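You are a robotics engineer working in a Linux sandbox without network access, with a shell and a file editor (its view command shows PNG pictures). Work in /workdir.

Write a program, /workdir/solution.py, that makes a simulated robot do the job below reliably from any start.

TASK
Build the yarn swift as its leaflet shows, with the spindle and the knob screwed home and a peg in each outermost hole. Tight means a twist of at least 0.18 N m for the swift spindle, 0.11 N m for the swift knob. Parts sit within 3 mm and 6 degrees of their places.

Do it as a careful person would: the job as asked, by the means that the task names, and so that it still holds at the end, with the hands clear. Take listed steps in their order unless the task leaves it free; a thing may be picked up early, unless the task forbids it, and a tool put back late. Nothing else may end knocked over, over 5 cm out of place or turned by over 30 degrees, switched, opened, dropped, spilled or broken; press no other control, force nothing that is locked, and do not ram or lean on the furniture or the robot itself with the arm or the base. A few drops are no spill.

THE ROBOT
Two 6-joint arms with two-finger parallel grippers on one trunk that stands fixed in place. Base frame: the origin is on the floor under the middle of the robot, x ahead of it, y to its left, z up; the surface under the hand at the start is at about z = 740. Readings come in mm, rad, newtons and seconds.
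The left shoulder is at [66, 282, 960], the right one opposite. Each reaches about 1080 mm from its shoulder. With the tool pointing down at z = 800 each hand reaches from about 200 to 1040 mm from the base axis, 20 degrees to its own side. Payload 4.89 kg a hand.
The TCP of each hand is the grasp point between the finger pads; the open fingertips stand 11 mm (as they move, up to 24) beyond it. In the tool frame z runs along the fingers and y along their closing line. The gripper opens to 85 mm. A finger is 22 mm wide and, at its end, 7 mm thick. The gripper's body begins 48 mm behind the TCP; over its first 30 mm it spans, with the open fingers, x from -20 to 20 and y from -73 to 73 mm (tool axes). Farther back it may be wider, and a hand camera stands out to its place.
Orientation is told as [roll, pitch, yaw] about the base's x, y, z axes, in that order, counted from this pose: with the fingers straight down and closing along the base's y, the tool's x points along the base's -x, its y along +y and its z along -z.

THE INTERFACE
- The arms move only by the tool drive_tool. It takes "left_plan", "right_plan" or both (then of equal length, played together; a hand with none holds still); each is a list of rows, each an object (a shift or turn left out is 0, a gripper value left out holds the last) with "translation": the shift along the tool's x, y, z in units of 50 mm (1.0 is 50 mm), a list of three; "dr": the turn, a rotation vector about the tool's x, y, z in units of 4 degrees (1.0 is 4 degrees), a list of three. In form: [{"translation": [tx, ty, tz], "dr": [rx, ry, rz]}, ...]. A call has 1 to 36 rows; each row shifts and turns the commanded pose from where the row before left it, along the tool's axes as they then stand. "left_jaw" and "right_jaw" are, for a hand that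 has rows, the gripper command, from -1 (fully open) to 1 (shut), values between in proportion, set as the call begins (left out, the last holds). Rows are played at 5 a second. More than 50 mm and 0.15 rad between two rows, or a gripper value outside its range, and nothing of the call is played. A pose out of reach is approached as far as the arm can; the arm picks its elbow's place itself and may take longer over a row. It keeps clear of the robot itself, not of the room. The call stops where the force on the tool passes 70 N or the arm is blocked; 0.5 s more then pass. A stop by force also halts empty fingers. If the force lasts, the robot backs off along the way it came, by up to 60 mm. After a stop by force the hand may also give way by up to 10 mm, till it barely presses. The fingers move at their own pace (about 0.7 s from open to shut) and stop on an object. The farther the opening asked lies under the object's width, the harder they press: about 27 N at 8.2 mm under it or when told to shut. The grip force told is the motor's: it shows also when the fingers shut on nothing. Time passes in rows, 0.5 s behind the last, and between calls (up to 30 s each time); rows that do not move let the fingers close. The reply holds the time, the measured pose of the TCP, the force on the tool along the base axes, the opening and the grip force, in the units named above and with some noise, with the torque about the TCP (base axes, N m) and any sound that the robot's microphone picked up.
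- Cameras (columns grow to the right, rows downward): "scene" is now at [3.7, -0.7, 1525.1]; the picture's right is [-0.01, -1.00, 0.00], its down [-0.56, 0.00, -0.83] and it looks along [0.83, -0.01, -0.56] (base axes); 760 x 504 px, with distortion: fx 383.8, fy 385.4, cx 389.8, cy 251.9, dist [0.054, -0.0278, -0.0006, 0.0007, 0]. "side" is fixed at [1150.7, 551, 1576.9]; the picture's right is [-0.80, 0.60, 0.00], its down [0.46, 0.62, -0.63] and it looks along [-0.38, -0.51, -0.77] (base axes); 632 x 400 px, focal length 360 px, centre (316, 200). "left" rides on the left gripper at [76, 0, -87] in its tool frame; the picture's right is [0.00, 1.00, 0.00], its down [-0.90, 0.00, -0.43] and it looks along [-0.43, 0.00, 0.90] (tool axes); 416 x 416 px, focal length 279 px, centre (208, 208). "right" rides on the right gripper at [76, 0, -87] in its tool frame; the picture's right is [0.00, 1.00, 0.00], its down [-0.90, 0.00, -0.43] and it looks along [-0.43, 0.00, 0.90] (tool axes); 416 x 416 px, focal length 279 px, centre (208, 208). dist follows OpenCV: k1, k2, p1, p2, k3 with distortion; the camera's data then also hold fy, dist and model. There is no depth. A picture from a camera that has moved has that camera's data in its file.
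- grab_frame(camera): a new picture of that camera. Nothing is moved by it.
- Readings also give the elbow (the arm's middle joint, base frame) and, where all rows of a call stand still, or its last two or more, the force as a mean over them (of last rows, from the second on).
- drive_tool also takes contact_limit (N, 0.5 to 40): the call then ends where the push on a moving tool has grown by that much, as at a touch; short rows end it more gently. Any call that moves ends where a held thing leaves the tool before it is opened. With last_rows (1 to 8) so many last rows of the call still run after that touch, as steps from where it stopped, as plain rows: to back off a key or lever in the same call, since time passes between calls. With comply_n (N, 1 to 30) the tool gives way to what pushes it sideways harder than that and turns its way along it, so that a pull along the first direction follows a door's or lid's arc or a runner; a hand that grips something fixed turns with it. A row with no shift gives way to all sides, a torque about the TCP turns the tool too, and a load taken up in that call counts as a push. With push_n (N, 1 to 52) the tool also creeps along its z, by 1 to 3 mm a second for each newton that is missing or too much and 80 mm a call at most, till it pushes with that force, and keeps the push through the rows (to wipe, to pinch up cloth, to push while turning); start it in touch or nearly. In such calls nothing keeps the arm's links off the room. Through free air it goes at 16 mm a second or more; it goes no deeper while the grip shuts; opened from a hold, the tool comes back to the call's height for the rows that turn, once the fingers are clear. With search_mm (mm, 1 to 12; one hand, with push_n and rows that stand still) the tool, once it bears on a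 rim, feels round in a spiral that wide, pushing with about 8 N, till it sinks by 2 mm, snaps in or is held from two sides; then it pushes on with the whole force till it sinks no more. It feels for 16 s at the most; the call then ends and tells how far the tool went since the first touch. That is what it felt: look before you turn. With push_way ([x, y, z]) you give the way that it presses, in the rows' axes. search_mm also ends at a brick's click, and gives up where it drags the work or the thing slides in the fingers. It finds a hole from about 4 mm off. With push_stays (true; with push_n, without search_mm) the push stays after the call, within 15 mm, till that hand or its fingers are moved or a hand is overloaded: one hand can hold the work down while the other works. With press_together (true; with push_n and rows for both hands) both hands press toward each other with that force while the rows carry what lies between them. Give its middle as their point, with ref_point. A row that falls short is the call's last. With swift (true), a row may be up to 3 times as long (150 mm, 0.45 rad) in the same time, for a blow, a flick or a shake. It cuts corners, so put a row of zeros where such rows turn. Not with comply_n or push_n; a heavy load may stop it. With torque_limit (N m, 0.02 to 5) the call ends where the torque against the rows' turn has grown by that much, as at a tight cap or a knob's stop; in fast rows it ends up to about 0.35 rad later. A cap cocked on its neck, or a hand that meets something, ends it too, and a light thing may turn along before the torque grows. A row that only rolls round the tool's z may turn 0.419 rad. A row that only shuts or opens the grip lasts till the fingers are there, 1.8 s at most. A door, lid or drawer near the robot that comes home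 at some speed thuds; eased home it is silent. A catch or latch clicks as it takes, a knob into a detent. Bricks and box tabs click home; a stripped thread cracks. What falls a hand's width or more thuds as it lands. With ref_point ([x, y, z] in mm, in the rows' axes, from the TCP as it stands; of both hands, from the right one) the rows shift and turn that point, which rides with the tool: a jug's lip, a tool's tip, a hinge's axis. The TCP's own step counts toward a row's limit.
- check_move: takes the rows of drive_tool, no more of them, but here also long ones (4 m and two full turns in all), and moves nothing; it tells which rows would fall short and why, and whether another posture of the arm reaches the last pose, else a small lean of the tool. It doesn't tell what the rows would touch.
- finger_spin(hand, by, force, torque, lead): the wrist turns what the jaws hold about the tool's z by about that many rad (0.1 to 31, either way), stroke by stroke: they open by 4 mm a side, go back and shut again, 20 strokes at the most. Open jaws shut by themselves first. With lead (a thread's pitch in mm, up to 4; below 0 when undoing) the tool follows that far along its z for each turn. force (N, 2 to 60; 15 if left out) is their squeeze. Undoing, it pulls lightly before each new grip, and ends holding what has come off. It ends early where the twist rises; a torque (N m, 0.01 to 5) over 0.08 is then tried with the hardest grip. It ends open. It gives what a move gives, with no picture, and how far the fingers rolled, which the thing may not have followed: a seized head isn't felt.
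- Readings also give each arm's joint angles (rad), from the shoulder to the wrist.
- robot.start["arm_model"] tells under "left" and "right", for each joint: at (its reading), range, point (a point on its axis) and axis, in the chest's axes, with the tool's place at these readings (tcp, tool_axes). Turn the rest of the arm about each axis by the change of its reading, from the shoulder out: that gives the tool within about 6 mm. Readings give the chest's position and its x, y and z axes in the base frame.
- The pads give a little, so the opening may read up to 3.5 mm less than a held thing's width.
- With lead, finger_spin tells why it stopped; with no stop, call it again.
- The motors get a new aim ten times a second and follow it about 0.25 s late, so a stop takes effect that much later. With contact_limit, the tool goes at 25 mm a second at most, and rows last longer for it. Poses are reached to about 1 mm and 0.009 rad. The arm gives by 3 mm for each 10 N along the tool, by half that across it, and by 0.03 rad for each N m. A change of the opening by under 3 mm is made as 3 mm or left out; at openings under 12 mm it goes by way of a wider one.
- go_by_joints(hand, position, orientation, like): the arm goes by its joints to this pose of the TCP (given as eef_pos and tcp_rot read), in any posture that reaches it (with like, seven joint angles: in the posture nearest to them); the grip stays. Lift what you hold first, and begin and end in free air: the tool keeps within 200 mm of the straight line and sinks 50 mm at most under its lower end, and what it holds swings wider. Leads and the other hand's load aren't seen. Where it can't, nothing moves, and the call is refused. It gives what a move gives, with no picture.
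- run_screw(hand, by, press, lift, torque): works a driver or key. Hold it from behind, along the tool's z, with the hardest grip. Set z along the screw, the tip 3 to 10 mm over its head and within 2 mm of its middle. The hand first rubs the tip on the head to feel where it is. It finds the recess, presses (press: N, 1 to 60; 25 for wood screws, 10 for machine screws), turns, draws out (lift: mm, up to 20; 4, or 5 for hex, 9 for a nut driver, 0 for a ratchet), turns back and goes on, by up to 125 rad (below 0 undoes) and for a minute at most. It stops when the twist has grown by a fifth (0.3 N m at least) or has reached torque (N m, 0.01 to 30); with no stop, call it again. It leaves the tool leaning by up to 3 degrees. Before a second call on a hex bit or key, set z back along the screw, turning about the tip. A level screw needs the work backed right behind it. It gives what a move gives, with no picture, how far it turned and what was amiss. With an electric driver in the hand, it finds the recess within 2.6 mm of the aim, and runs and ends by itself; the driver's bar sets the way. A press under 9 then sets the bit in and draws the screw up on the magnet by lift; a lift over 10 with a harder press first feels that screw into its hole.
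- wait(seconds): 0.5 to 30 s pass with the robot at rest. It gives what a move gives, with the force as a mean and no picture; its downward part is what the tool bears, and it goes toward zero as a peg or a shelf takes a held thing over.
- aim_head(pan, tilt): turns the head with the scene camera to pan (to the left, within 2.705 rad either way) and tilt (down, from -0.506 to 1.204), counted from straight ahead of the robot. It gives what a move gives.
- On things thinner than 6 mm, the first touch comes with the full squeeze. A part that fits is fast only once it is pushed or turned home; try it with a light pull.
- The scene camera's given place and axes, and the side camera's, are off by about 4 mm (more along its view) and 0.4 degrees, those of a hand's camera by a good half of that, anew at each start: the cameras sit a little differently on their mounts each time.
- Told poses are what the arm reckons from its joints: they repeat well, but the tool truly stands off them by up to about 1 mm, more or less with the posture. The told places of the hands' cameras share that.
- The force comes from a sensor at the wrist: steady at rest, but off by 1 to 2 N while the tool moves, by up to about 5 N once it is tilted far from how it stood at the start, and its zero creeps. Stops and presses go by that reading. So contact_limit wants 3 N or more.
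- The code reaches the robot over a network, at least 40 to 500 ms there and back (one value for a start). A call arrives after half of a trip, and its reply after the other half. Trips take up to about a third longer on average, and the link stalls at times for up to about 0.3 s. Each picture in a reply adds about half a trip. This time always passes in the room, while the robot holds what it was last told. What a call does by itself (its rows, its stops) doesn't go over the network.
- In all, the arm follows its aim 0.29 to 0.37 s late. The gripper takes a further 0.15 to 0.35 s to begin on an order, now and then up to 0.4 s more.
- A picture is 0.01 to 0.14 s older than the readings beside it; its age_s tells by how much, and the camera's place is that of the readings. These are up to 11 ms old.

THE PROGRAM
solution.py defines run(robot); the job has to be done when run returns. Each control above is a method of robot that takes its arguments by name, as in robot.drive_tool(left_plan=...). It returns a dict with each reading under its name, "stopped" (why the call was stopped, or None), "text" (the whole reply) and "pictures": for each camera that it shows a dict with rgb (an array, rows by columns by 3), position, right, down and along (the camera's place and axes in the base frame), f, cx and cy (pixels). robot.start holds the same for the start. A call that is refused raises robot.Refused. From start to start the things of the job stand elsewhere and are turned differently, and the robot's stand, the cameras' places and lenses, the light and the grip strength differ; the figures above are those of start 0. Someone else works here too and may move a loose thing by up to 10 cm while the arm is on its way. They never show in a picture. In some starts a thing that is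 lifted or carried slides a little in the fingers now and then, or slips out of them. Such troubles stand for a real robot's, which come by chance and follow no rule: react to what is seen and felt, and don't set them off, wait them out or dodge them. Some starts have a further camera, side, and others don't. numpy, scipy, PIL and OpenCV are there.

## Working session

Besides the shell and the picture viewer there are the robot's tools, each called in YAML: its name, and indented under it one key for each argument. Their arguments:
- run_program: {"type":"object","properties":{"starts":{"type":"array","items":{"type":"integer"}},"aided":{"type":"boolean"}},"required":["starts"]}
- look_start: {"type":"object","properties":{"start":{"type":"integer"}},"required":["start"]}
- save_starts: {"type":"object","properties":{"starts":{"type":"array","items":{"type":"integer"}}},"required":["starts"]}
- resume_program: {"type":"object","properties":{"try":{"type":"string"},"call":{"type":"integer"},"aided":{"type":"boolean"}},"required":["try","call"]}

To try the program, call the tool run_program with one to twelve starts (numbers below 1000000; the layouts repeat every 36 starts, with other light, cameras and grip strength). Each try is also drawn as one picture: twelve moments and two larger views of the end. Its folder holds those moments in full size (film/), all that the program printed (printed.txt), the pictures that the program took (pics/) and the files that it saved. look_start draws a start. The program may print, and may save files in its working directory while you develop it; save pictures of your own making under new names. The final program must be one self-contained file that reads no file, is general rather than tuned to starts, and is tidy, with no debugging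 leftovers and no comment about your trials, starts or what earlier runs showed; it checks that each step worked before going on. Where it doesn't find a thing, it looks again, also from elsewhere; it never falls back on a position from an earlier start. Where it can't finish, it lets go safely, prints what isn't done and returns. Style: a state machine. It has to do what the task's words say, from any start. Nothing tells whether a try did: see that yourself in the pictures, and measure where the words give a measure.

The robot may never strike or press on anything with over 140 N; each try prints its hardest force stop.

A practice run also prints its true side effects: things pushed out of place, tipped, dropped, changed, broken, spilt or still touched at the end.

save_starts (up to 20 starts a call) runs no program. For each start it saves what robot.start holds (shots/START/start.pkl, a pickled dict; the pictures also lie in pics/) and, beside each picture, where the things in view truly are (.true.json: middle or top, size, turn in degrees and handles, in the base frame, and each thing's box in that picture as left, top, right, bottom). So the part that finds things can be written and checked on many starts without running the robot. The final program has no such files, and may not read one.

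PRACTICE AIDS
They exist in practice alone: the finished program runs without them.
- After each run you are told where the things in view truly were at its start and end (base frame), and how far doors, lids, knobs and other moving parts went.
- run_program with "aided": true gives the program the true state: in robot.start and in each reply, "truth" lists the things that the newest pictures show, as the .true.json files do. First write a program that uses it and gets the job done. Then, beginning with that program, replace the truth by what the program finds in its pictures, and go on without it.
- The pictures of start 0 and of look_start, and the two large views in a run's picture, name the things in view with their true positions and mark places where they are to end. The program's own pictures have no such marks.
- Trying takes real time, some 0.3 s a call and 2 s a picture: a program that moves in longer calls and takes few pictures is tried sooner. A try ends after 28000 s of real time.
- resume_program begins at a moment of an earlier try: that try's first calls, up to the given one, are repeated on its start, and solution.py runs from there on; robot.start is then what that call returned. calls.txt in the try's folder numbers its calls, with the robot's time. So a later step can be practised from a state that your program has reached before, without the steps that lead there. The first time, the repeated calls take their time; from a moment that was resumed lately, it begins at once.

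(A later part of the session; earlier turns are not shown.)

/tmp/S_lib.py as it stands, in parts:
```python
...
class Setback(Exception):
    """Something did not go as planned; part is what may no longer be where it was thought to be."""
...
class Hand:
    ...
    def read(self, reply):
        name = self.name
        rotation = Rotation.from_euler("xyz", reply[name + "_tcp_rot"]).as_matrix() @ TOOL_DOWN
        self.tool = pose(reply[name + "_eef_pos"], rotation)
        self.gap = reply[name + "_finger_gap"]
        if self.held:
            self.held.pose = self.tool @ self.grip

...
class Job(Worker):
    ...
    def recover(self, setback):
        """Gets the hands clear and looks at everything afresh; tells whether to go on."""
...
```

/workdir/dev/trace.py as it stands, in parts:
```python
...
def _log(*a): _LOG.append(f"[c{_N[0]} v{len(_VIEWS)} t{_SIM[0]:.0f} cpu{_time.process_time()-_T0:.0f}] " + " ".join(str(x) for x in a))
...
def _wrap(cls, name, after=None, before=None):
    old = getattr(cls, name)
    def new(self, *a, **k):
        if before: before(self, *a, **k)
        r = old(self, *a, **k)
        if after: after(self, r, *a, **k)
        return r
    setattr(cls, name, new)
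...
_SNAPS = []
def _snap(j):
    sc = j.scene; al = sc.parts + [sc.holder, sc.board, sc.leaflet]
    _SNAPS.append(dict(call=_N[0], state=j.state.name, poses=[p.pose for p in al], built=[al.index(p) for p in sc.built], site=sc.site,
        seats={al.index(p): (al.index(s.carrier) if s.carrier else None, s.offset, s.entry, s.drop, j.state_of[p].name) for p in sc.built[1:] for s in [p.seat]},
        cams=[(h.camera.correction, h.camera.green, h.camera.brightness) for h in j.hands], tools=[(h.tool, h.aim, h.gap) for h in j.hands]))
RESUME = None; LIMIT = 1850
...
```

View /workdir/view/m.png

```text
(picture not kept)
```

```bash
cd /workdir; cat dev/resume.py; echo ------; cat dev/trace.py; echo ------; cat dev/build.py; echo -----; cat dev/tr.py; cmp solution.py runs/038_start374/solution.py && echo same
```

```text
import sys,pickle,os
# resume.py RUN STATE [n] -> solution.py that continues from that state; prints the call number
sn=[s for s in pickle.load(open(sys.argv[1]+'/trace.pkl','rb'))['snaps'] if s['state']==sys.argv[2]][int(sys.argv[3]) if len(sys.argv)>3 else 0]
open('/tmp/res_hook.py','w').write('RESUME = %r\n'%pickle.dumps(sn))
os.system('python /workdir/dev/build.py /workdir/dev/trace.py /tmp/res_hook.py '+' '.join(sys.argv[4:])); print('call',sn['call'])
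------
# ---- development hook: logs to trace.txt, saves views
import time as _time, pickle as _pickle, traceback as _tb
np.set_printoptions(precision=1, suppress=True, linewidth=170)
_LOG = []; _VIEWS = []; _TRUTH = {}; _T0 = _time.process_time(); _J = [None]; _N = [0]; _SIM = [0]
def _log(*a): _LOG.append(f"[c{_N[0]} v{len(_VIEWS)} t{_SIM[0]:.0f} cpu{_time.process_time()-_T0:.0f}] " + " ".join(str(x) for x in a))
def _p(at): return 'None' if at is None else f"{at[:3,3]} tilt{angle_between(at[:3,2],UP)/DEG:.1f} yaw{bearing(at[:3,0])/DEG:.1f}"
class _Spy:
    def __init__(s, r): s.r = r; s.start = r.start; s.Refused = r.Refused
    def __getattr__(s, n):
        def f(**k):
            if _SIM[0] > LIMIT: raise TimeoutError('dev limit')
            _N[0] += 1; rep = getattr(s.r, n)(**k); _SIM[0] = rep.get('time', _SIM[0])
            if n == 'finger_spin': _log('   spin', k, '->', rep['stopped'], rep.get('fingers rolled'), 'z', rep[k['hand']+'_eef_pos'][2])
            elif 'search_mm' in k: _log('   FEEL', rep['stopped'], [l for l in rep['text'].split('\n') if 'first touch' in l], 'z %.1f' % [h for h in _J[0].hands if h.name + '_plan' in k][0].tool[2, 3], [rep[h + '_eef_pos'] for h in ('left', 'right') if h + '_plan' in k])
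            elif rep.get('stopped') and 'as was asked' not in rep['stopped']: _log('   STOP', rep['stopped'])
            if rep.get('heard'): _log('   HEARD', rep['heard'])
            if n == 'grab_frame': s.pic = rep['pictures'][k['camera']]; s.truth = rep.get('truth')
            return rep
        return f
def _true(part):
    T = _J[0].robot.truth
    if not T or part.pose is None: return ''
    c = [t for t in T if t['name'].split()[-1] == part.name.split()[-1]]
    if not c: return ''
    t = min(c, key=lambda t: norm(np.array(t['centre']) - part.position))
    return f" | truth-est {np.array(t['centre']) - part.position} tilt{t['tilt']} yaw{t['yaw']}"
def _wrap(cls, name, after=None, before=None):
    old = getattr(cls, name)
    def new(self, *a, **k):
        if before: before(self, *a, **k)
        r = old(self, *a, **k)
        if after: after(self, r, *a, **k)
        return r
    setattr(cls, name, new)
def _pic(s, v, h):
    _VIEWS.append(dict(pic={k: x for k, x in s.robot.pic.items() if k != 'rgb'}, green=(h.camera.green, h.camera.brightness), cam=h.name, corr=h.camera.correction, tool=h.tool, gap=h.gap, state=s.state.name, truth=s.robot.truth,
        held=s.scene.parts.index(h.held) if h.held else None, poses=[p.pose for p in s.scene.parts + [s.scene.holder, s.scene.board]], built=[s.scene.parts.index(p) for p in s.scene.built]))
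_wrap(Worker, 'picture', _pic)
_wrap(Worker, 'calibrate', lambda s, r, h, v: _log('calibrated', h.name, h.camera.correction[:3, 3], turn_vector(h.camera.correction[:3, :3]) / DEG))
_wrap(Worker, 'survey', lambda s, r, *a: _log('survey', '; '.join(f"{p.name} {p.position.round()} t{angle_between(p.axis,UP)/DEG:.0f}" for p in s.scene.loose())))
_wrap(Worker, 'locate', lambda s, r, p: _log(' located', p.name, _p(p.pose), _true(p)))
_wrap(Worker, 'pick', lambda s, r, m: _log(' picked gap', m.hand.gap), lambda s, m: _log(' pick', m.part.name, m.hand.name, f'lean{m.grip.lean/DEG:.0f} cost{m.cost:.1f} open{m.opening:.0f} grip', m.grip.at[:3, 3], 'goal', _p(m.goal)))
_wrap(Worker, 'refit_swift', lambda s, r, v: _log(f'  swift {r:.2f}', _p(s.scene.foot.pose), _true(s.scene.foot), *[f'armyaw{bearing(p.pose[:3,0])/DEG:.1f}' for p in s.scene.built[4:5]]))
def _g0(s, h, v): s._g = h.grip
_wrap(Worker, 'refit_grip', lambda s, r, h, v: _log('  grip change', h.grip[:3, 3] - s._g[:3, 3], turn_vector(h.grip[:3, :3] @ s._g[:3, :3].T) / DEG, 'score %.2f' % r, _true(h.held)), _g0)
_wrap(Worker, 'aim_at', lambda s, r, h, at: _log('  aimed err', h.held.position - at[:3, 3], 'at', at[:3, 3]))
_wrap(Worker, 'lower', lambda s, r, h, z, st: _log(f'  lower to {z:.1f}: touched {r} z {h.held.position[2]:.1f}'))
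_wrap(Worker, 'height_in_seat', lambda s, r, p, seat, *a: _log(' height_in_seat', p.name, r if r is None else round(r, 1), _true(p)))
_wrap(Worker, 'press_feet', lambda s, r, h, t: _log(' pressing', h.name, _p(h.tool), 'off', h.tool[:3, 3] - t[:3, 3]))
_wrap(Worker, 'turn_over', None, lambda s, g, t: _log(' turn over', g.hand.name, g.grip.at[:3, 3], t.hand.name, t.grip.at[:3, 3]))
_wrap(Worker, 'come_down', lambda s, r, h, seat, z: _log(f'  came down {r} {h.held.position[2] - z:.1f}'))
_wrap(Job, 'put_aside', None, lambda s, p, *a: _log(' put aside', p.name))
_wrap(Planner, 'turning', lambda s, r, a, c: _log(' align by %.1f' % (turn_vector(c[:3, :3])[2] / DEG)))
_wrap(Scene, 'choose_site', lambda s, r: _log('site', _p(s.site), [p.name for p in s.in_the_way(s.foot)]))
_wrap(Job, 'recover', None, lambda s, e: _log('SETBACK', e))
for _s in State:
    if _s is not State.DONE: _wrap(Job, 'do_' + _s.name.lower(), None, lambda s: (_log('==', s.state.name), _snap(s)))
_SNAPS = []
def _snap(j):
    sc = j.scene; al = sc.parts + [sc.holder, sc.board, sc.leaflet]
    _SNAPS.append(dict(call=_N[0], state=j.state.name, poses=[p.pose for p in al], built=[al.index(p) for p in sc.built], site=sc.site,
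        seats={al.index(p): (al.index(s.carrier) if s.carrier else None, s.offset, s.entry, s.drop, j.state_of[p].name) for p in sc.built[1:] for s in [p.seat]},
        cams=[(h.camera.correction, h.camera.green, h.camera.brightness) for h in j.hands], tools=[(h.tool, h.aim, h.gap) for h in j.hands]))
RESUME = None; LIMIT = 1850
def run(robot):
    if RESUME:
        sn = _pickle.loads(RESUME)
        for h, (t, a, g) in zip(('left', 'right'), sn['tools']):
            robot.start.setdefault(h + '_eef_pos', t[:3, 3]); robot.start.setdefault(h + '_finger_gap', g)
            robot.start.setdefault(h + '_tcp_rot', Rotation.from_matrix(t[:3, :3] @ TOOL_DOWN).as_euler('xyz'))
    j = _J[0] = Job(_Spy(robot)); j.robot.truth = None
    if RESUME:
        sc = j.scene; al = sc.parts + [sc.holder, sc.board, sc.leaflet]; _N[0] = sn['call']
        for p, at in zip(al, sn['poses']): p.pose = at
        sc.built = [al[i] for i in sn['built']]; sc.site = sn['site']; j.state = State[sn['state']]
        for i, (c, o, e, d, st) in sn['seats'].items(): al[i].seat = Seat(None if c is None else al[c], o, e, d); j.state_of[al[i]] = State[st]
        for h, c, t in zip(j.hands, sn['cams'], sn['tools']): h.camera.correction, h.camera.green, h.camera.brightness = c; h.track(t[1])
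    try: j.run()
    except Exception: _log(_tb.format_exc()); print('CRASH', _tb.format_exc()[-200:])
    finally:
        _log('end rss', __import__('resource').getrusage(0).ru_maxrss // 1024); open('trace.txt', 'w').write('\n'.join(_LOG) + '\n'); _pickle.dump(dict(views=_VIEWS, snaps=_SNAPS), open('trace.pkl', 'wb'))
------
import sys,glob
# build.py [hook.py ...] -> solution.py
parts=[open(f).read().rstrip('\n') for f in sorted(glob.glob('/workdir/src/*.py'))+sys.argv[1:]]
open('/workdir/solution.py','w').write('\n\n\n'.join(parts)+'\n')
-----
import pickle,glob,json,sys,numpy as np,cv2
sys.path.insert(0,'/workdir/dev'); import data
class H:
    pass
class Run:
    def __init__(s,S,name):
        s.S=S; s.dir=glob.glob('/workdir/runs/'+name)[0]; d=pickle.load(open(s.dir+'/trace.pkl','rb')); s.v=d['views']; s.snaps=d['snaps']
        s.files=[f for f in sorted(glob.glob(s.dir+'/pics/*.png'),key=lambda f:int(f.split('/')[-1].split('_')[0])) if not f.split('/')[-1].startswith('000') and 'scene' not in f]
        s.files=s.files[len(s.files)-len(s.v):]
        s.cams={c:S.Camera() for c in('left','right')}
    def scene(s,i):
        sc=s.S.Scene()
        for p,at in zip(sc.parts+[sc.holder,sc.board],s.v[i]['poses']): p.pose=at
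        sc.leaflet.pose=sc.board.pose; sc.built=[sc.parts[k] for k in s.v[i]['built']]; return sc
    def view(s,i,sc=None):
        v=s.v[i]; sc=sc or s.scene(i); f=s.files[i]; pic=json.load(open(f[:-3]+'json')); pic['rgb']=cv2.imread(f)[...,::-1]
        if 'pic' in v: pic.update({k:x for k,x in v['pic'].items() if k!='rgb'})
        cam=s.cams[v['cam']]; cam.correction=v['corr']
        if 'green' in v: cam.green,cam.brightness=v['green']
        h=H(); h.tool,h.gap=v['tool'],v['gap']; h.held=sc.parts[v['held']] if v['held'] is not None else None
        return s.S.View(pic,cam,sc.board,h)
def wire(S,view,parts,sc=4,about=None,size=110,color=(0,255,255)):
    im=cv2.resize(view.rgb.clip(0,255).astype(np.uint8),None,fx=sc,fy=sc,interpolation=cv2.INTER_CUBIC)
    for p in parts:
        for e in S.outline(view,p):
            for a in view.project(e.points)[0] if len(e.points) else []:
                cv2.circle(im,tuple(int(round(((c+.5)*sc-.5)*8)) for c in a),8,color,-1,cv2.LINE_AA,3)
    if about is not None:
        c=((view.project(np.array(about,float))[0]+.5)*sc).astype(int); h=size*sc//2
        im=np.pad(im,((h,h),(h,h),(0,0))); c=np.clip(c,0,416*sc); im=im[c[1]:c[1]+2*h,c[0]:c[0]+2*h]
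    return im
def worker(S,run,snap):
    """a Job object in the state of a snapshot, without a robot"""
    class R: pass
    r=R(); r.start={}
    for h,(t,a,g) in zip(('left','right'),snap['tools']):
        r.start[h+'_eef_pos']=t[:3,3]; r.start[h+'_finger_gap']=g; r.start[h+'_tcp_rot']=S.Rotation.from_matrix(t[:3,:3]@S.TOOL_DOWN).as_euler('xyz')
    j=S.Job(r); sc=j.scene; al=sc.parts+[sc.holder,sc.board,sc.leaflet]
    for p,at in zip(al,snap['poses']): p.pose=at
    sc.built=[al[i] for i in snap['built']]; sc.site=snap['site']; j.state=S.State[snap['state']]
    for i,(c,o,e,d,st) in snap['seats'].items(): al[i].seat=S.Seat(None if c is None else al[c],o,e,d)
    return j
same
```

```bash
cd /workdir; cat src/c_arm.py
```

```text
# --------------------------------------------------------------------------
# The arms: reach, bulk and motion
# --------------------------------------------------------------------------

TOOL_DOWN = np.diag([-1.0, 1.0, -1.0])
CAMERA_MOUNT = pose((76, 0, -87), axes([-0.43, 0, 0.903], LEFT))
UPPER_ARM, FOREARM, WRIST_OFFSET, WRIST_LINK, TOOL_LENGTH = 425.0, 392.0, 134.0, 100.0, 242.0
MAX_STRETCH, MAX_ROLL = 808.0, 168 * DEG
WIDEST = 85.0


class Setback(Exception):
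    """Something did not go as planned; part is what may no longer be where it was thought to be."""

    def __init__(self, message, part=None):
        super().__init__(message)
        self.part = part


def fingertip(gap):
    """How far the fingertips stand beyond the TCP."""
    return float(np.interp(gap, [0, 15, 30, 45, 60, 85], [24.6, 24.8, 24.2, 22.4, 19.3, 11.5]))


def gripper_spheres(gap):
    """The gripper with its camera as spheres (x, y, z, radius) in the tool frame."""
    tip, inner = fingertip(gap), gap / 2
    finger = [(x, inner + y, tip - back, 0) for x in (-11, -5.5, 0, 5.5, 11)
              for y, back in ((0, 0), (0, 9), (0, 18), (0, 27), (0, 37), (7, 0), (8, 7), (13, 14), (14, 22), (14, 30))]
    knuckle, elbow = (inner + 10, tip - 44), (inner + 24, tip - 50)
    joint = (55 + 0.1 * gap, -68 - 0.28 * gap)
    for a, b in ((knuckle, elbow), (elbow, joint), (knuckle, (14, -78)), (joint, (30, -95))):
        finger += [(x, y, z, 8) for y, z in line(a, b, 13) for x in (-10, 10)]
    finger = np.array(finger, float)
    palm = [(x, y, z, 10) for x in (-10, 10) for y, z in ((0, -58), (-14, -60), (14, -60), (-30, -74), (30, -74))]
    body = [(x, y, z, 20) for x, y, z in np.vstack([ring(21, -98, 8), ring(21, -122, 8)])]
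    body += [(0, 0, z, 43) for z in (-150, -185, -220)]
    fittings = [(83, 0, -100, 20), (58, 0, -112, 10)] + [(-46, y, z, 16) for y in (-9, 9) for z in (-92, -108)]
    return np.vstack([finger, finger * [1, -1, 1, 1], palm, body, fittings])


def touching(spot, rotation):
    """The tool pose, turned like this, whose shut fingers have their lowest point at the spot."""
    spheres = gripper_spheres(0.0)
    points = spheres[spheres[:, 3] == 0, :3] @ rotation.T
    return pose(spot - points[points[:, 2] < points[:, 2].min() + 0.1].mean(0), rotation)


class Posture:
    """How an arm stands for each of a stack of tool poses."""

    def __init__(self, side, tools):
        self.tools = tools = np.asarray(tools)
        self.side, self.shoulder = side, np.array([60.0, 420.0 * side, 960.0])
        along = tools[..., :3, 2]
        self.wrist = tools[..., :3, 3] - TOOL_LENGTH * along - self.shoulder
        pan = (np.arctan2(self.wrist[..., 1], self.wrist[..., 0])
               + side * np.arcsin(np.minimum(WRIST_OFFSET / norm(self.wrist[..., :2]), 1)))
        self.out = np.stack([np.cos(pan), np.sin(pan), 0 * pan], -1)
        self.across = np.cross(UP, self.out)
        self.link = unit(np.cross(along, self.across))
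        self.end = self.wrist - WRIST_LINK * self.link + side * WRIST_OFFSET * self.across
        self.stretch = norm(self.end)
        x = tools[..., :3, 0]
        self.roll = np.arctan2(np.sum(np.cross(self.link, x) * along, -1), -np.sum(self.link * x, -1))
        self.reachable = ((self.stretch < MAX_STRETCH) & (self.stretch > 260) & (np.abs(self.roll) < MAX_ROLL)
                          & (np.abs(np.sum(along * self.across, -1)) < 0.88) & (along[..., 2] < -0.3))

    def strain(self):
        """A cost that grows as the tool leans and as the arm nears its limits."""
        lean = angle_between(self.tools[..., :3, 2], -UP)
        cost = lean / (45 * DEG) + 0.5 * (self.roll / MAX_ROLL) ** 4 + (np.maximum(self.stretch - 700, 0) / 110) ** 2
        return np.where(self.reachable, cost, np.inf)

    def spheres(self):
        """The arm's links as spheres: middles (..., k, 3) and radii (k)."""
        span = np.minimum(self.stretch, UPPER_ARM + FOREARM - 1)[..., None]
        foot = (UPPER_ARM ** 2 + span ** 2 - FOREARM ** 2) / (2 * span)
        way = unit(self.end)
        elbow = foot * way + np.sqrt(np.maximum(UPPER_ARM ** 2 - foot ** 2, 0)) * np.cross(way, self.across)
        inward = -self.side * WRIST_OFFSET * self.across
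        chain = [(0.5 * elbow + inward, elbow + inward, 5), (elbow, self.end, 9),
                 (self.end, self.end + 1.15 * inward, 4), (self.end + inward - 30 * self.link, self.wrist, 4),
                 (self.wrist, self.wrist - 15 * self.tools[..., :3, 2], 2)]
        middles = [a + (b - a) * share for a, b, count in chain for share in np.linspace(0, 1, count)]
        return np.stack(middles, -2) + self.shoulder, np.repeat([62.0, 56.0, 79.0, 48.0], [6, 7, 2, 9])


def with_roll(side, position, along, roll):
    """The tool pose at this position and direction with the wrist rolled this far."""
    link = Posture(side, pose(position, axes(along, -AHEAD))).link
    return pose(position, axes(along, turn(-unit(along) * roll) @ -link))


def sweep(side, start, end, step=40.0, step_angle=0.12):
    """Tool poses along the straight way from start to end, within the wrist's range."""
    rolls = Posture(side, [start, end]).roll
    tilt = turn_vector(swing(start[:3, 2], end[:3, 2]))
    count = int(np.ceil(max(norm(end[:3, 3] - start[:3, 3]) / step,
                            (abs(rolls[1] - rolls[0]) + norm(tilt)) / step_angle, 1)))
    shares = np.arange(1, count + 1) / count
    if norm(turn_vector(start[:3, :3].T @ end[:3, :3])) < 0.2 and abs(rolls[1] - rolls[0]) < 2:
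        whole = turn_vector(end[:3, :3] @ start[:3, :3].T)
        return [moved(turned(start, turn(whole * s)), s * (end[:3, 3] - start[:3, 3])) for s in shares]
    return [with_roll(side, start[:3, 3] + s * (end[:3, 3] - start[:3, 3]), turn(tilt * s) @ start[:3, 2],
                      rolls[0] + s * (rolls[1] - rolls[0])) for s in shares]


class Hand:
    """One arm: its readings, its commanded pose and what it holds."""

    def __init__(self, robot, name, side):
        self.robot, self.name, self.side = robot, name, side
        self.camera, self.rest = Camera(), pose((480, 400 * side, 1020), TOOL_DOWN)
        # The part between the fingers, its pose in the tool frame, the gap when it was taken, and where it lay.
        self.held, self.grip, self.width, self.origin = None, None, 0.0, None
        # Its pose there when it was taken or last slid, and the level axes of the taking in the tool frame.
        self.taken, self.level = None, None
        self.read(robot.start)
        self.aim = self.tool

    def read(self, reply):
        name = self.name
        rotation = Rotation.from_euler("xyz", reply[name + "_tcp_rot"]).as_matrix() @ TOOL_DOWN
        self.tool = pose(reply[name + "_eef_pos"], rotation)
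        self.gap = reply[name + "_finger_gap"]
        if self.held:
            self.held.pose = self.tool @ self.grip

    @property
    def is_parked(self):
        return norm(self.tool[:3, 3] - self.rest[:3, 3]) < 10

    def spheres(self, tools=None, gap=None):
        """Gripper and links as spheres, at the present pose or at a stack of poses."""
        tools = self.tool if tools is None else np.asarray(tools)
        gripper = gripper_spheres(self.gap if gap is None else gap)
        links, radii = Posture(self.side, tools).spheres()
        return np.concatenate([carry(tools, gripper[:, :3]), links], -2), np.append(gripper[:, 3], radii)

    def follow(self, tools, gap=None, **options):
        """Drives through these tool poses; tells whether the contact_limit or torque_limit ended it."""
        rows, last = [], self.aim
        for tool in tools:
            step = inverse(last) @ tool
            spin = turn_vector(step[:3, :3])
            count = int(np.ceil(max(norm(step[:3, 3]) / 48, norm(spin) / 0.145, 1)))
            rows += [{"translation": (turn(-spin * i / count) @ step[:3, 3] / count / 50).tolist(),
                      "dr": (spin / count / (4 * DEG)).tolist()} for i in range(count)]
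            last = tool
        if gap is not None:
            options[self.name + "_jaw"] = float(np.clip(1 - 2 * gap / WIDEST, -1, 1))
        for start in range(0, len(rows), 36):
            reply = self.robot.drive_tool(**{self.name + "_plan": rows[start:start + 36]}, **options)
            if reply["stopped"]:
                break
        self.read(reply)
        self.track(self.tool if reply["stopped"] or "push_n" in options else last)
        stop = reply["stopped"] or ""
        if self.held and ("left the tool" in stop or self.gap < self.width - 4):
            part, self.held = self.held, None
            raise Setback(f"the {part.name} slipped out of the fingers", part)
        if stop and "asked" not in stop and "search_mm" not in options:
            raise Setback(f"the {self.name} arm was stopped: {stop}")
        return bool(stop)

    def track(self, aim):
        """Keeps the commanded pose, which is never told, within the arm's precision of the measured one."""
        offset = np.clip(aim[:3, 3] - self.tool[:3, 3], -0.7, 0.7)
        twist = np.clip(turn_vector(aim[:3, :3] @ self.tool[:3, :3].T), -0.006, 0.006)
        self.aim = moved(turned(self.tool, turn(twist)), offset)

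    def drive(self, *waypoints, step=40.0, **options):
        """Goes straight from waypoint to waypoint, by step mm a row, with a rest at each."""
        tools, last = [], self.aim
        for waypoint in waypoints:
            tools += sweep(self.side, last, waypoint, step, min(0.14, step / 280 + 0.01)) + [waypoint]
            last = waypoint
        return self.follow(tools, **options)

    def press_down(self, force, shifts, **options):
        """Presses straight down for one row at each of these shifts from the present pose."""
        self.follow([moved(self.aim, shift) for shift in shifts], push_n=force, push_way=(-self.tool[2, :3]).tolist(),
                    **options)

    def set_gap(self, gap):
        self.follow([self.aim], gap=gap)

    def take(self, part, grip):
        self.held, self.grip, self.taken, self.width = part, grip, grip, self.gap
        self.level = axes(self.tool[2, :3], np.cross(LEFT, self.tool[2, :3]))
        part.pose = self.tool @ grip

    def let_go(self, gap):
        self.held = None
        self.set_gap(gap)

    def spin(self, by, lead, torque):
        """Turns what is between the fingers; tells whether the twist reached the torque."""
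        self.held = None
        reply = self.robot.finger_spin(hand=self.name, by=by, lead=lead, torque=torque)
        self.read(reply)
        self.track(self.tool)
        stop = reply["stopped"] or ""
        if "blocked" in stop:
            raise Setback(f"the {self.name} arm was stopped: {stop}")
        return "torque asked" in stop
```

```bash
cd /workdir; cat src/b_parts.py
```

```text
# --------------------------------------------------------------------------
# The parts
# --------------------------------------------------------------------------

TABLE_TOP = 740.0
BOARD_SIZE = np.array([360.0, 760.0, 9.0])
BOARD_TOP = TABLE_TOP + BOARD_SIZE[2]
PEG_RADIUS = 155.0
HOLDER_FLOOR = 8.0  # how high the pegs stand in their holder


class Shape:
    """Convex bodies with their colours, and rims as (middle, outward z, diameter; below 0 for no hole).

    A bar lies along x with its notch towards +z; a round part has its upper end towards +z.
    """

    def __init__(self, bodies, rims=(), size=None, band=None):
        self.bodies, self.rims, self.size, self.band = bodies, rims, size, band
        self.is_bar = size is not None
        self.colour = bodies[0][1]
        self.surface = np.vstack([body.surface() for body, _ in bodies])
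        self.radius = norm(self.surface).max()
        self.middle = UP * (np.mean(band[:2]) if band else 0)

    def distance(self, points):
        return np.min([body.distance(points) for body, _ in self.bodies], axis=0)

    def marks(self, eye):
        """What an eye sees within the outline: (kind, points, directions along the edge).

        An "inner" edge has to show; at a "blank", where the other face has one, none may.
        """
        marks = [("inner" if diameter > 0 else "blank", np.add(middle, ring(abs(diameter) / 2, 0, 10)),
                  np.cross(ring(1, 0, 10), UP) * side)
                 for middle, side, diameter in self.rims if side * unit(eye - middle)[2] > 0.5]
        if self.is_bar and abs(unit(eye)[2]) > 0.5:
            _, width, height = self.size
            points = grid((-width / 2 - 0.3, width / 2 + 0.3), np.linspace(-0.35, 0.35, 10) * width,
                          [np.sign(eye[2]) * height / 2])
            marks.append(("inner" if eye[2] > 0 else "blank", points, -np.sign(points[:, :1]) * LEFT))
        return [(kind, *(np.vstack([mark[i] for mark in marks if mark[0] == kind]) for i in (1, 2)))
                for kind in sorted({mark[0] for mark in marks})]


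def bar(length, width, height, colour, bore, other_holes=(), insert=None):
    l, w, h, notch = length / 2, width / 2, height / 2, width / 2 + 0.3
    bodies = [Box((-notch, -w, -h), (notch, w, 0)), Box((-l, -w, -h), (-notch, w, h)), Box((notch, -w, -h), (l, w, h))]
    rims = [((0, 0, 0), 1, insert or bore), ((0, 0, -h), -1, bore)]
    rims += [((x, 0, side * h), side, 9.6) for x in other_holes for side in (1, -1)]
    return Shape([(body, colour) for body in bodies], rims, size=np.array([length, width, height], float))


SWIFT_FOOT = bar(240, 40, 18, "red", 6.4, insert=12.4)
CROSS_FOOT = bar(240, 40, 18, "red", 6.4)
ARM = bar(340, 30, 16, "pale", 8.6, (-PEG_RADIUS, -125, -95, 95, 125, PEG_RADIUS))
# band: the stretch of a round part that is gripped, as (from, to, diameter)
WASHER = Shape([(Round((-4, 34.8), (-3.4, 36), (3.4, 36), (4, 34.8)), "white")],
               [((0, 0, 4), 1, 8.8), ((0, 0, -4), -1, 8.8)], band=(-3.5, 3.5, 36))
KNOB = Shape([(Round((-7.3, 21.3), (-3, 31.4), (7.8, 31.4), (13.3, 21.5)), "yellow"),
              (Round((-11, 21.3), (-4, 21.3)), "yellow")],
             [((0, 0, -11), -1, 8.0), ((0, 0, 13.3), 1, -8.0)], band=(-3, 7.8, 31.4))
SPINDLE = Shape([(Round((-29.4, 24.5), (-26.4, 29.5), (-2, 29.5), (0.3, 26.5)), "red"),
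                 (Round((-44, 4.4), (-43, 5.3), (-29, 5.3)), "steel"),
                 (Round((0, 7.7), (43.5, 7.7), (45, 6)), "steel")], band=(-27, -2, 29.5))
PEG = Shape([(Round((-35.5, 13.4), (25.5, 13.4), (33, 10.7)), "brown"),
             (Round((33, 10.7), (42, 15.3), (48, 14.3), (49.5, 8)), "brown"),
             (Round((-49.5, 7.6), (-48.5, 8.8), (-35, 8.8)), "brown")], band=(-33, 24, 13.7))
HOLDER = Shape([(Box((-125, -24, -11), (125, 24, 11)), "green")], [((-100, 0, 11), 1, 6.6)])
BOARD = Shape([(Box(-BOARD_SIZE / 2, BOARD_SIZE / 2), "green")])
# The room that the leaflet, which leans back behind the board, may take up.
LEAFLET = Shape([(Box((x, -290, 0), (460, 290, top)), "white")
                 for x, top in ((215, 40), (235, 90), (260, 150), (290, 210), (320, 280))])


class Part:
    def __init__(self, name, shape, at=None):
        self.name, self.shape, self.pose = name, shape, at
        self.misses = []  # the places at which a close look has not found it
        self.seat = None  # the seat to which it was last brought

    @property
    def position(self):
        return self.pose[:3, 3]

    @property
    def axis(self):
        return self.pose[:3, 2]

    @property
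    def middle(self):
        """The middle of the stretch that is gripped."""
        return carry(self.pose, self.shape.middle[None])[0]

    @property
    def lengthwise(self):
        return self.pose[:3, 0 if self.shape.is_bar else 2]

    def distance(self, points):
        return self.shape.distance((points - self.position) @ self.pose[:3, :3])


def clearance(points, radii, parts, limit=60.0):
    """The least room between spheres (..., k, 3) and the table or these parts, up to limit."""
    radii = np.broadcast_to(radii, points.shape[:-1])
    room = np.minimum(points[..., 2] - TABLE_TOP - radii, limit)
    for part in parts:
        corners = carry(part.pose, part.shape.surface)
        reach = (radii + limit)[..., None]
        near = np.all((points > corners.min(0) - reach) & (points < corners.max(0) + reach), -1)
        if near.any():
            room[near] = np.minimum(room[near], part.distance(points[near]) - radii[near])
    return room.min(-1)
```

```bash
cd /workdir; cat src/d_pictures.py
```

```text
# --------------------------------------------------------------------------
# Pictures, and fitting the parts' models to them
# --------------------------------------------------------------------------

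# Each colour is a streak from one (ln R/G, ln B/G) to another, counted from the board's
# green, with a width and a range of brightness as a multiple of the board's.
COLOURS = {
    "green": ((-0.08, 0.02), (0.02, -0.08), 0.07, (0.0, 9.0)),
    "white": ((0.13, 0.07), (0.24, -0.03), 0.07, (0.7, 9.0)),
    "steel": ((0.16, 0.06), (0.24, 0.00), 0.07, (0.0, 9.0)),
    "pale": ((0.29, -0.16), (0.43, -0.50), 0.075, (0.0, 9.0)),
    "brown": ((0.44, -0.15), (0.60, -0.52), 0.075, (0.0, 1.15)),
    "red": ((0.64, -0.20), (0.84, -0.55), 0.12, (0.0, 9.0)),
    "yellow": ((0.34, -0.80), (0.50, -1.90), 0.16, (0.0, 9.0)),
}
# How far a fit may expect a part to be off: three shifts, then three turns.
FREE = (15, 15, 15, 0.4, 0.4, 0.4)
RESTING = (15, 15, 0.005, 1e-5, 1e-5, 0.4)
FIXED = (0.01, 0.01, 0.01, 1e-4, 1e-4, 1e-4)


def sample(image, pixels):
    """The image's values at (rows, columns, 2) sub-pixel places."""
    return cv2.remap(image, pixels.astype(np.float32), None, cv2.INTER_LINEAR, borderMode=cv2.BORDER_REPLICATE)


class Camera:
    """What is known about a camera beyond its told data."""

    def __init__(self):
        self.correction = np.eye(4)  # its true pose in the frame of its told pose
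        self.green, self.brightness = np.array([-0.15, -0.1]), 110.0  # how it sees the board
        self.reddest = np.inf  # what is redder than this is not the board


class View:
    """One picture. Parts held by the hand that took it are remembered as they then were."""

    def __init__(self, picture, camera, board, hand=None):
        self.camera, self.hand = camera, hand
        self.told = pose(picture["position"], np.stack([picture[k] for k in ("right", "down", "along")], 1))
        self.focal = np.array([picture["f"], picture.get("fy", picture["f"])])
        self.centre = np.array([picture["cx"], picture["cy"]]) - 0.5
        self.rgb = np.asarray(picture["rgb"], np.float32)
        if picture.get("dist") is not None:
            matrix = np.array([[self.focal[0], 0, self.centre[0]], [0, self.focal[1], self.centre[1]], [0, 0, 1]])
            self.rgb = cv2.undistort(self.rgb, matrix, np.array(picture["dist"], float))
        self.clear = np.zeros(self.rgb.shape[:2], np.uint8)
        self.clear[3:-3, 3:-3] = 1
        self.held = Part("held", hand.held.shape, hand.held.pose) if hand and hand.held else None
        if hand:
            self.mask_gripper(hand.tool, hand.gap)
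        smooth = cv2.GaussianBlur(self.rgb, (0, 0), 0.7) + 4
        self.chroma = np.log(smooth[..., ::2] / smooth[..., 1:2])
        self.brightness = smooth.mean(-1)
        self.balance(board)
        self.mend_overexposure(smooth)
        self.maps = {}

    @property
    def pose(self):
        return self.told @ self.camera.correction

    def project(self, points):
        at = self.pose
        local = (points - at[:3, 3]) @ at[:3, :3]
        return local[..., :2] / np.maximum(local[..., 2:], 1) * self.focal + self.centre, local[..., 2]

    def shows(self, points):
        pixels, depth = self.project(points)
        limit = np.array(self.clear.shape[::-1]) - 1
        columns, rows = np.moveaxis(np.clip(np.round(pixels), 0, limit).astype(int), -1, 0)
        return (self.clear[rows, columns] > 0) & (depth > 10)

    def mask_gripper(self, tool, gap):
        spheres = gripper_spheres(gap)
        pixels, depth = self.project(carry(tool, spheres[:, :3]))
        covered = np.zeros_like(self.clear)
        for side in (1, -1):
            finger = (spheres[:, 3] == 0) & (side * spheres[:, 1] >= 0)
            cv2.fillConvexPoly(covered, cv2.convexHull(np.round(pixels[finger]).astype(np.int32)), 1)
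        for pixel, distance, radius in zip(pixels, depth, spheres[:, 3]):
            if radius and distance > 2 * radius:
                cv2.circle(covered, tuple(int(c) for c in pixel), int(radius * self.focal[0] / distance), 1, -1)
        self.clear[cv2.dilate(covered, np.ones((9, 9), np.uint8)) > 0] = 0

    def balance(self, board):
        """Takes the colour cast and the exposure from the bare part of the board."""
        points = carry(board.pose, grid(range(-170, 171, 10), range(-370, 371, 10), [BOARD_SIZE[2] / 2]))
        camera, pixels = self.camera, self.project(points[self.shows(points)])[0][None]
        if pixels.size > 200:
            chroma, brightness = sample(self.chroma, pixels)[0], sample(self.brightness, pixels)[0]
            bare = (chroma[:, 0] < min(np.percentile(chroma[:, 0], 20) + 0.05, camera.reddest)) & (brightness > 35)
            if bare.sum() > 50:
                camera.green, camera.brightness = np.median(chroma[bare], 0), np.median(brightness[bare])
                camera.reddest = camera.green[0] + 0.12
        self.chroma -= camera.green
        self.brightness /= camera.brightness

    def mend_overexposure(self, smooth):
        """Gives wood its colour back where its red, or its red and green, are cut off. White has more blue."""
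        red, green, blue = np.moveaxis(smooth, -1, 0)
        bleached = (green > 250) & (blue < min(1.4 * self.camera.brightness, 248))
        wood = (red > 252) & (bleached | (self.chroma[..., 1] < -0.12))
        self.chroma[wood] = np.clip(self.chroma[wood], (0.3, -np.inf), (np.inf, -0.16))

    def likeness(self, colour):
        """How much each pixel looks like this colour, from 0 to 1."""
        if colour not in self.maps:
            start, end, width, (darkest, brightest) = COLOURS[colour]
            offset, streak = self.chroma - np.float32(start), np.subtract(end, start, dtype=np.float32)
            share = np.clip(offset @ streak / (streak @ streak), 0, 1)
            distance = np.sum((offset - share[..., None] * streak) ** 2, -1) / width ** 2
            lit = np.clip(1 + 4 * np.minimum(self.brightness - darkest, brightest - self.brightness), 0, 1)
            self.maps[colour] = (lit / (1 + distance ** 2)).astype(np.float32)
        return self.maps[colour]

    def unhidden(self, points, parts):
        """Which points are in the picture with none of these parts in front of them."""
        seen = self.shows(points)
        if parts and seen.any():
            steps = np.cumsum(np.linspace(2, 8, 24))
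            rays = points[seen, None] + steps[:, None] * unit(self.pose[:3, 3] - points[seen])[:, None]
            seen[seen] = clearance(rays, np.minimum(0.2 * steps - 0.6, 1.5), parts, 1.0) > 0
        return seen


@dataclass
class Edge:
    """Points along one kind of edge of a part, with their outward normals in a picture.

    slack is the width in pixels of a thin side face, either rim of which may be what shows.
    telling marks the few points that tell a right fit from a nearly right one, such as a bar's ends.
    """
    colour: str
    kind: str
    points: np.ndarray
    normals: np.ndarray
    slack: np.ndarray
    telling: np.ndarray

    def keep(self, chosen):
        self.points, self.normals = self.points[chosen], self.normals[chosen]
        self.slack, self.telling = self.slack[chosen], self.telling[chosen]


def corners_in_front(view, part, body):
    """The body's corners in the part's frame; what reaches behind the camera is cut off."""
    depth = view.project(carry(part.pose, body.corners))[1] - 30
    front, back = np.flatnonzero(depth > 0), np.flatnonzero(depth <= 0)
    cuts = [body.corners[i] + (body.corners[j] - body.corners[i]) * depth[i] / (depth[i] - depth[j])
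            for i in front for j in back]
    return np.vstack([body.corners[front], *cuts])


def outline(view, part):
    """The edges of the part as this view sees them."""
    shape, edges, hulls = part.shape, [], []
    eye = carry(inverse(part.pose), view.pose[None, :3, 3])[0]
    for body, colour in shape.bodies:
        corners = corners_in_front(view, part, body)
        if not len(corners):
            continue
        pixels, depth = view.project(carry(part.pose, corners))
        order = cv2.convexHull(pixels.astype(np.float32), returnPoints=False)[:, 0]
        order = np.append(order, order[0])
        sides = np.diff(pixels[order], axis=0)
        normals = unit(sides[:, ::-1] * [1, -1])
        hulls.append((normals, np.sum(normals * pixels[order[:-1]], -1)))
        lengths = np.append(0, np.cumsum(norm(sides)))
        places = np.arange(1.5, lengths[-1], np.clip(lengths[-1] / 150, 4, 7))
        side = np.searchsorted(lengths, places) - 1
        share = (places - lengths[side]) / np.diff(lengths)[side]
        a, b = order[side], order[side + 1]
        share = share * depth[a] / (share * depth[a] + (1 - share) * depth[b])
        local = corners[a] + share[:, None] * (corners[b] - corners[a])
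        points, slack = carry(part.pose, local), np.zeros(len(local))
        if shape.is_bar or shape is WASHER:
            local[:, 2] = np.clip(eye[2], body.corners[:, 2].min(), body.corners[:, 2].max())
            slack = np.sum((view.project(points)[0] - view.project(carry(part.pose, local))[0]) * normals[side], -1)
        at_end = np.abs(local[:, 0]) > (shape.size[0] / 2 - 0.01 if shape.is_bar else np.inf)
        edges.append(Edge(colour, "outer", points, normals[side], np.where(slack < 7, slack, 0), at_end))
    for index, edge in enumerate(edges):
        for normals, offsets in hulls[:index] + hulls[index + 1:]:
            edge.keep(((view.project(edge.points)[0] + edge.normals) @ normals.T - offsets).max(-1) > 0.3)
    for kind, points, along in shape.marks(eye):
        points, along = carry(part.pose, points), along @ part.pose[:3, :3].T
        normals = unit((view.project(points + along)[0] - view.project(points)[0])[:, ::-1] * [1, -1])
        edges.append(Edge(shape.colour, kind, points, normals, np.zeros(len(points)), np.ones(len(points), bool)))
        edges[-1].keep(view.unhidden(points, [part]))
    return edges


def find_edge(view, edge, reach):
    """Where in the picture each of the edge's points shows, and how plainly (0 to 1)."""
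    pixels, normals = view.project(edge.points)[0], edge.normals
    offsets = np.arange(-reach - 3, reach + 4)
    places = pixels[:, None] + offsets[:, None] * normals[:, None]
    along = normals[:, None, ::-1] * [1, -1]
    rgb = sum(sample(view.rgb, places + shift * along) for shift in (-1, 0, 1)) / 3
    like = sum(sample(view.likeness(edge.colour), places + shift * along) for shift in (-1, 1)) / 2
    inside, outside = (like[:, :-6] + like[:, 1:-5]) / 2, (like[:, 5:-1] + like[:, 6:]) / 2
    contrast = norm(rgb[:, 2:-4] - rgb[:, 4:-2]) / (norm(rgb[:, 2:-4] + rgb[:, 4:-2]) + 60)
    contrast = np.minimum(contrast / 0.08, 1)
    if edge.kind == "blank":
        return pixels, np.clip(0.7 - contrast[:, reach - 2:reach + 3].max(1), 0, 1)
    plain = inside * contrast
    if edge.kind == "outer":
        plain = np.maximum(inside - outside, 0.45 * plain) * (0.5 + 0.5 * contrast)
    rows = np.arange(len(pixels))
    best = np.argmax(plain * np.exp(-0.5 * (offsets[3:-3] / (reach + 0.5)) ** 2), 1)
    window = rgb[rows[:, None], best[:, None] + np.arange(7)]
    slope = np.sum(np.diff(window, axis=1) * unit(window[:, 5] - window[:, 1])[:, None], -1)
    slope = np.maximum(slope - 0.4 * slope[:, 1:5].max(1, keepdims=True), 0) + 1e-6
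    offset = offsets[3 + best] + slope @ np.arange(-2.5, 3) / slope.sum(1)
    return pixels + offset[:, None] * normals, plain[rows, best]


class Match:
    """The edge points of some parts that one view sees, and where it shows them."""

    def __init__(self, view, parts, others, reach):
        self.view, edges = view, []
        if view.held and view.hand.held not in parts:
            others = others + [view.held]
        for part in parts:
            own = outline(view, part)
            if own:
                seen = view.unhidden(np.vstack([edge.points for edge in own]),
                                     [other for other in parts + others if other is not part])
                for edge, chosen in zip(own, np.split(seen, np.cumsum([len(edge.points) for edge in own]))):
                    edge.keep(chosen)
                edges += [edge for edge in own if len(edge.points)]
        self.size = sum(len(edge.points) for edge in edges)
        if edges:
            self.points, self.normals, self.slack, self.telling = (
                np.concatenate([getattr(edge, name) for edge in edges])
                for name in ("points", "normals", "slack", "telling"))
            self.kinds = np.concatenate([[edge.kind] * len(edge.points) for edge in edges])
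            self.found, self.plain = map(np.concatenate, zip(*(find_edge(view, edge, reach) for edge in edges)))

    def errors(self):
        errors = np.sum((self.found - self.view.project(self.points)[0]) * self.normals, -1)
        errors = np.where(errors < -self.slack / 2, errors + self.slack, errors)
        return errors * (self.kinds != "blank")

    def equations(self, middle, scale):
        """Normal equations for a shift and turn of the parts about middle, and of the camera.

        Blur and glare may widen or narrow a whole outline a little, which is allowed for.
        """
        at, errors = self.view.pose, self.errors()
        pixels, depth = self.view.project(self.points)
        local = np.column_stack([self.normals * self.view.focal,
                                 np.sum(self.normals * (self.view.centre - pixels), -1)]) / depth[:, None]
        slopes = local @ at[:3, :3].T
        jacobian = np.column_stack([slopes, np.cross(self.points - middle, slopes), -local,
                                    np.cross(local, (self.points - at[:3, 3]) @ at[:3, :3]), self.kinds == "outer"])
        weights = np.maximum(self.plain - 0.15, 0) / (1 + (errors / scale) ** 2) ** 2
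        weights *= 4 * min(1, 40 / self.size) * (self.kinds != "blank") / (1 + np.minimum(self.slack, 2))
        normal, right = jacobian.T @ (weights[:, None] * jacobian), jacobian.T @ (weights * errors)
        widening = normal[:12, 12] / (normal[12, 12] + 0.4 ** -2)
        return normal[:12, :12] - np.outer(widening, normal[12, :12]), right[:12] - widening * right[12]


def fit(parts, views, others=(), leeway=FREE, reaches=(10, 5, 3, 2), calibrate=None, frame=np.eye(3), least=8):
    """Moves the parts, as one body, onto their edges in the views; returns how well they fit (0 to 1).

    The leeway counts along the axes of frame, and edges are sought within each of the reaches
    (pixels) in turn. With calibrate, that camera's mounting is fitted along with the parts.
    A fit that rests on fewer than least edge points counts for nothing.
    """
    parts, others = list(parts), [other for other in others if other not in parts and other.pose is not None]
    mounting = [2, 2, 5] + [0.005] * 3 if calibrate else [1e-6] * 6
    basis = np.kron(np.eye(4), frame)
    stiffness = basis @ np.diag(np.array([*leeway, *mounting], float) ** -2) @ basis.T
    total = np.zeros(12)
    for reach in reaches:
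        matches = [match for match in (Match(view, parts, others, reach) for view in views) if match.size]
        if sum(match.size for match in matches) < least:
            return 0.0
        for scale in (0.9 * reach, 0.6 * reach, 0.4 * reach):
            middle = parts[0].position
            normal, right = map(sum, zip(*(match.equations(middle, scale) for match in matches)))
            step = np.linalg.solve(normal + stiffness, right - stiffness @ total)
            total += step
            change = moved(turned(np.eye(4), turn(step[3:6]), middle), step[:3])
            for part in parts:
                part.pose = change @ part.pose
            for match in matches:
                match.points = carry(change, match.points)
            if calibrate:
                calibrate.correction = calibrate.correction @ pose(step[6:9], turn(step[9:]))
    support = np.concatenate([np.minimum(match.plain / 0.5, 1) / (1 + (match.errors() / 1.5) ** 4)
                              for match in matches])
    telling = np.concatenate([match.telling for match in matches])
    detail = (support[telling].sum() + 3) / (telling.sum() + 3)
    return float(support[~telling].sum() / ((~telling).sum() + 3) * (0.65 + 0.35 * detail))
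```

```bash
cd /workdir; cp solution.py /tmp/solution_038.py; rm -rf /tmp/src_038; cp -r src /tmp/src_038; cat > /tmp/probe.py <<'E'
def run(robot):
    np.set_printoptions(precision=1, suppress=True, linewidth=170)
    def show(tag, rep):
        print(tag, rep.get('stopped'), rep['left_eef_pos'], rep['left_tcp_rot'], rep['left_finger_gap'], rep['left_wrist_force'])
        r = robot.grab_frame(camera='left')
        for t in r.get('truth') or []:
            if 'spindle' in t['name'] or 'foot' in t['name']: print('    ', {k: v for k, v in t.items() if k != 'box'})
    print(robot.start['text'][:900])
    show('start', robot.start)
E
python dev/build.py /tmp/probe.py
```

```text
(no output)
```

resume_program:
  try: "038_start374"
  call: 117
  aided: true

```text
start 374: the program ran to its end; ended at 252 s after 1 calls; force stops 0; side effects: swift spindle is still touched; picture: runs/039_start374/film.png
truly, at the start (base frame, mm): swift foot middle [698.0, 112.0, 758.0], turned -88.0 degrees; cross foot middle [797.0, -98.0, 758.0], turned 0.0 degrees; nylon washer middle [626.0, 125.0, 753.0], turned -37.0 degrees; nylon washer middle [952.0, 312.0, 753.0], turned -79.0 degrees; swift arm middle [795.0, 412.0, 757.0], turned 0.0 degrees; swift arm middle [794.0, 487.0, 757.0], turned 0.0 degrees; yarn peg middle [748.0, -178.0, 806.0], turned -90.0 degrees; yarn peg middle [798.0, -178.0, 806.0], turned -90.0 degrees; yarn peg middle [848.0, -178.0, 806.0], turned -90.0 degrees; yarn peg middle [898.0, -177.0, 806.0], turned -90.0 degrees; swift spindle middle [626.0, -174.0, 764.0], turned -152.0 degrees; swift knob middle [617.0, 68.0, 760.0], turned -81.0 degrees; yarn swift project board middle [796.0, 157.0, 744.0], turned -90.0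 degrees; peg holder middle [798.0, -178.0, 760.0], turned -90.0 degrees
truly, at the end (base frame, mm): swift foot middle [746.0, 188.0, 758.0], turned -104.0 degrees; cross foot middle [746.0, 189.0, 758.0], turned -14.0 degrees; nylon washer middle [626.0, 125.0, 753.0], turned -37.0 degrees; nylon washer middle [952.0, 312.0, 753.0], turned -79.0 degrees; swift arm middle [795.0, 412.0, 757.0], turned 0.0 degrees; swift arm middle [794.0, 487.0, 757.0], turned 0.0 degrees; yarn peg middle [748.0, -178.0, 806.0], turned -90.0 degrees; yarn peg middle [798.0, -178.0, 806.0], turned -90.0 degrees; yarn peg middle [848.0, -178.0, 806.0], turned -90.0 degrees; yarn peg middle [898.0, -177.0, 806.0], turned -90.0 degrees; swift spindle middle [747.0, 191.0, 811.0], turned 35.0 degrees; swift knob middle [617.0, 68.0, 760.0], turned -81.0 degrees; yarn swift project board middle [796.0, 157.0, 744.0], turned -90.0 degrees; yarn swift leaflet middle [1131.0, 136.0, 873.0], turned -94.0 degrees; peg holder middle [798.0, -178.0, 760.0], turned -90.0 degrees
time: 251.2
left_eef_pos: [748.8, 204.2, 810.7]
left_tcp_rot: [-0.005, 0.751, 1.426]
left_wrist_force: [1.0, 2.7, 0.6]
left_wrist_torque: [-0.24, 0.1, 0.04]
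left_finger_gap: 29.2
left_gripper_force: 39.5
left_joint angles: [-0.115, 0.787, 0.0, 1.473, 2.032, 0.85, 1.225]
left_elbow: [360.0, 447.9, 1259.9]
right_eef_pos: [480.2, -399.6, 1021.0]
right_tcp_rot: [-0.002, 0.002, 0.0]
right_wrist_force: [0.1, -0.3, 0.6]
right_wrist_torque: [0.05, 0.01, 0.03]
right_finger_gap: 85.2
right_gripper_force: 0.1
right_joint angles: [-0.274, -0.178, 0.0, 2.047, 1.868, 1.573, -0.274]
right_elbow: [-10.8, -392.9, 1378.0]
left joints allow a turn about the tool's z of: [4.189, -1.745]
chest position: [-0.1, 0.2, 960.1]
chest axes: [[1.0, 0.0, 0.0], [0.0, 1.0, 0.0], [0.0, 0.0, 1.0]]
head pan, tilt: [0.0, 0.749]
stopped in row 3 (left hand): the force on the tool changed by as much as was asked; the command
start stopped in row 3 (left hand): the force on the tool changed by as much as was asked; the commanded pose now lies on the row's line, as far along as the tool got [748.8, 204.2, 810.7] [-0.005, 0.751, 1.426] 29.2 [1.0, 2.7, 0.6]
     {'name': 'swift foot', 'centre': [746.0, 188.0, 758.0], 'size': [240.0, 40.0, 18.0], 'yaw': -104.0, 'tilt': 0, 'foot_top_z': [749.0, 767.0]}
     {'name': 'cross foot', 'centre': [746.0, 189.0, 758.0], 'size': [240.0, 40.0, 18.0], 'yaw': -14.0, 'tilt': 180, 'foot_top_z': [749.0, 767.0]}
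     {'name': 'swift spindle', 'centre': [747.0, 191.0, 811.0], 'size': [30.0, 30.0, 89.0], 'yaw': 35.0, 'tilt': 2, 'foot_top_z': [766.0, 857.0]}
```

```bash
cd /workdir; python - <<'E'
s=open('dev/trace.py').read()
s=s.replace("""_wrap(Job, 'recover', None, lambda s, e: _log('SETBACK', e))""","""_wrap(Job, 'recover', None, lambda s, e: (_log('SETBACK', e), _snap(s), _SNAPS[-1].update(setback=True)))""")
s=s.replace("""    try: j.run()""","""    try:
        if RESUME and sn.get('setback'):
            sc.spindle.pose = None; j.recover(Setback('resumed'))
        j.run()""")
open('dev/trace.py','w').write(s)
E
echo "LIMIT = 345" > /tmp/lim.py; python dev/build.py dev/trace.py /tmp/lim.py
```

```text
(no output)
```

resume_program:
  try: "038_start374"
  call: 0
  aided: true

```text
refused: call: 1 to 503 in that try
```

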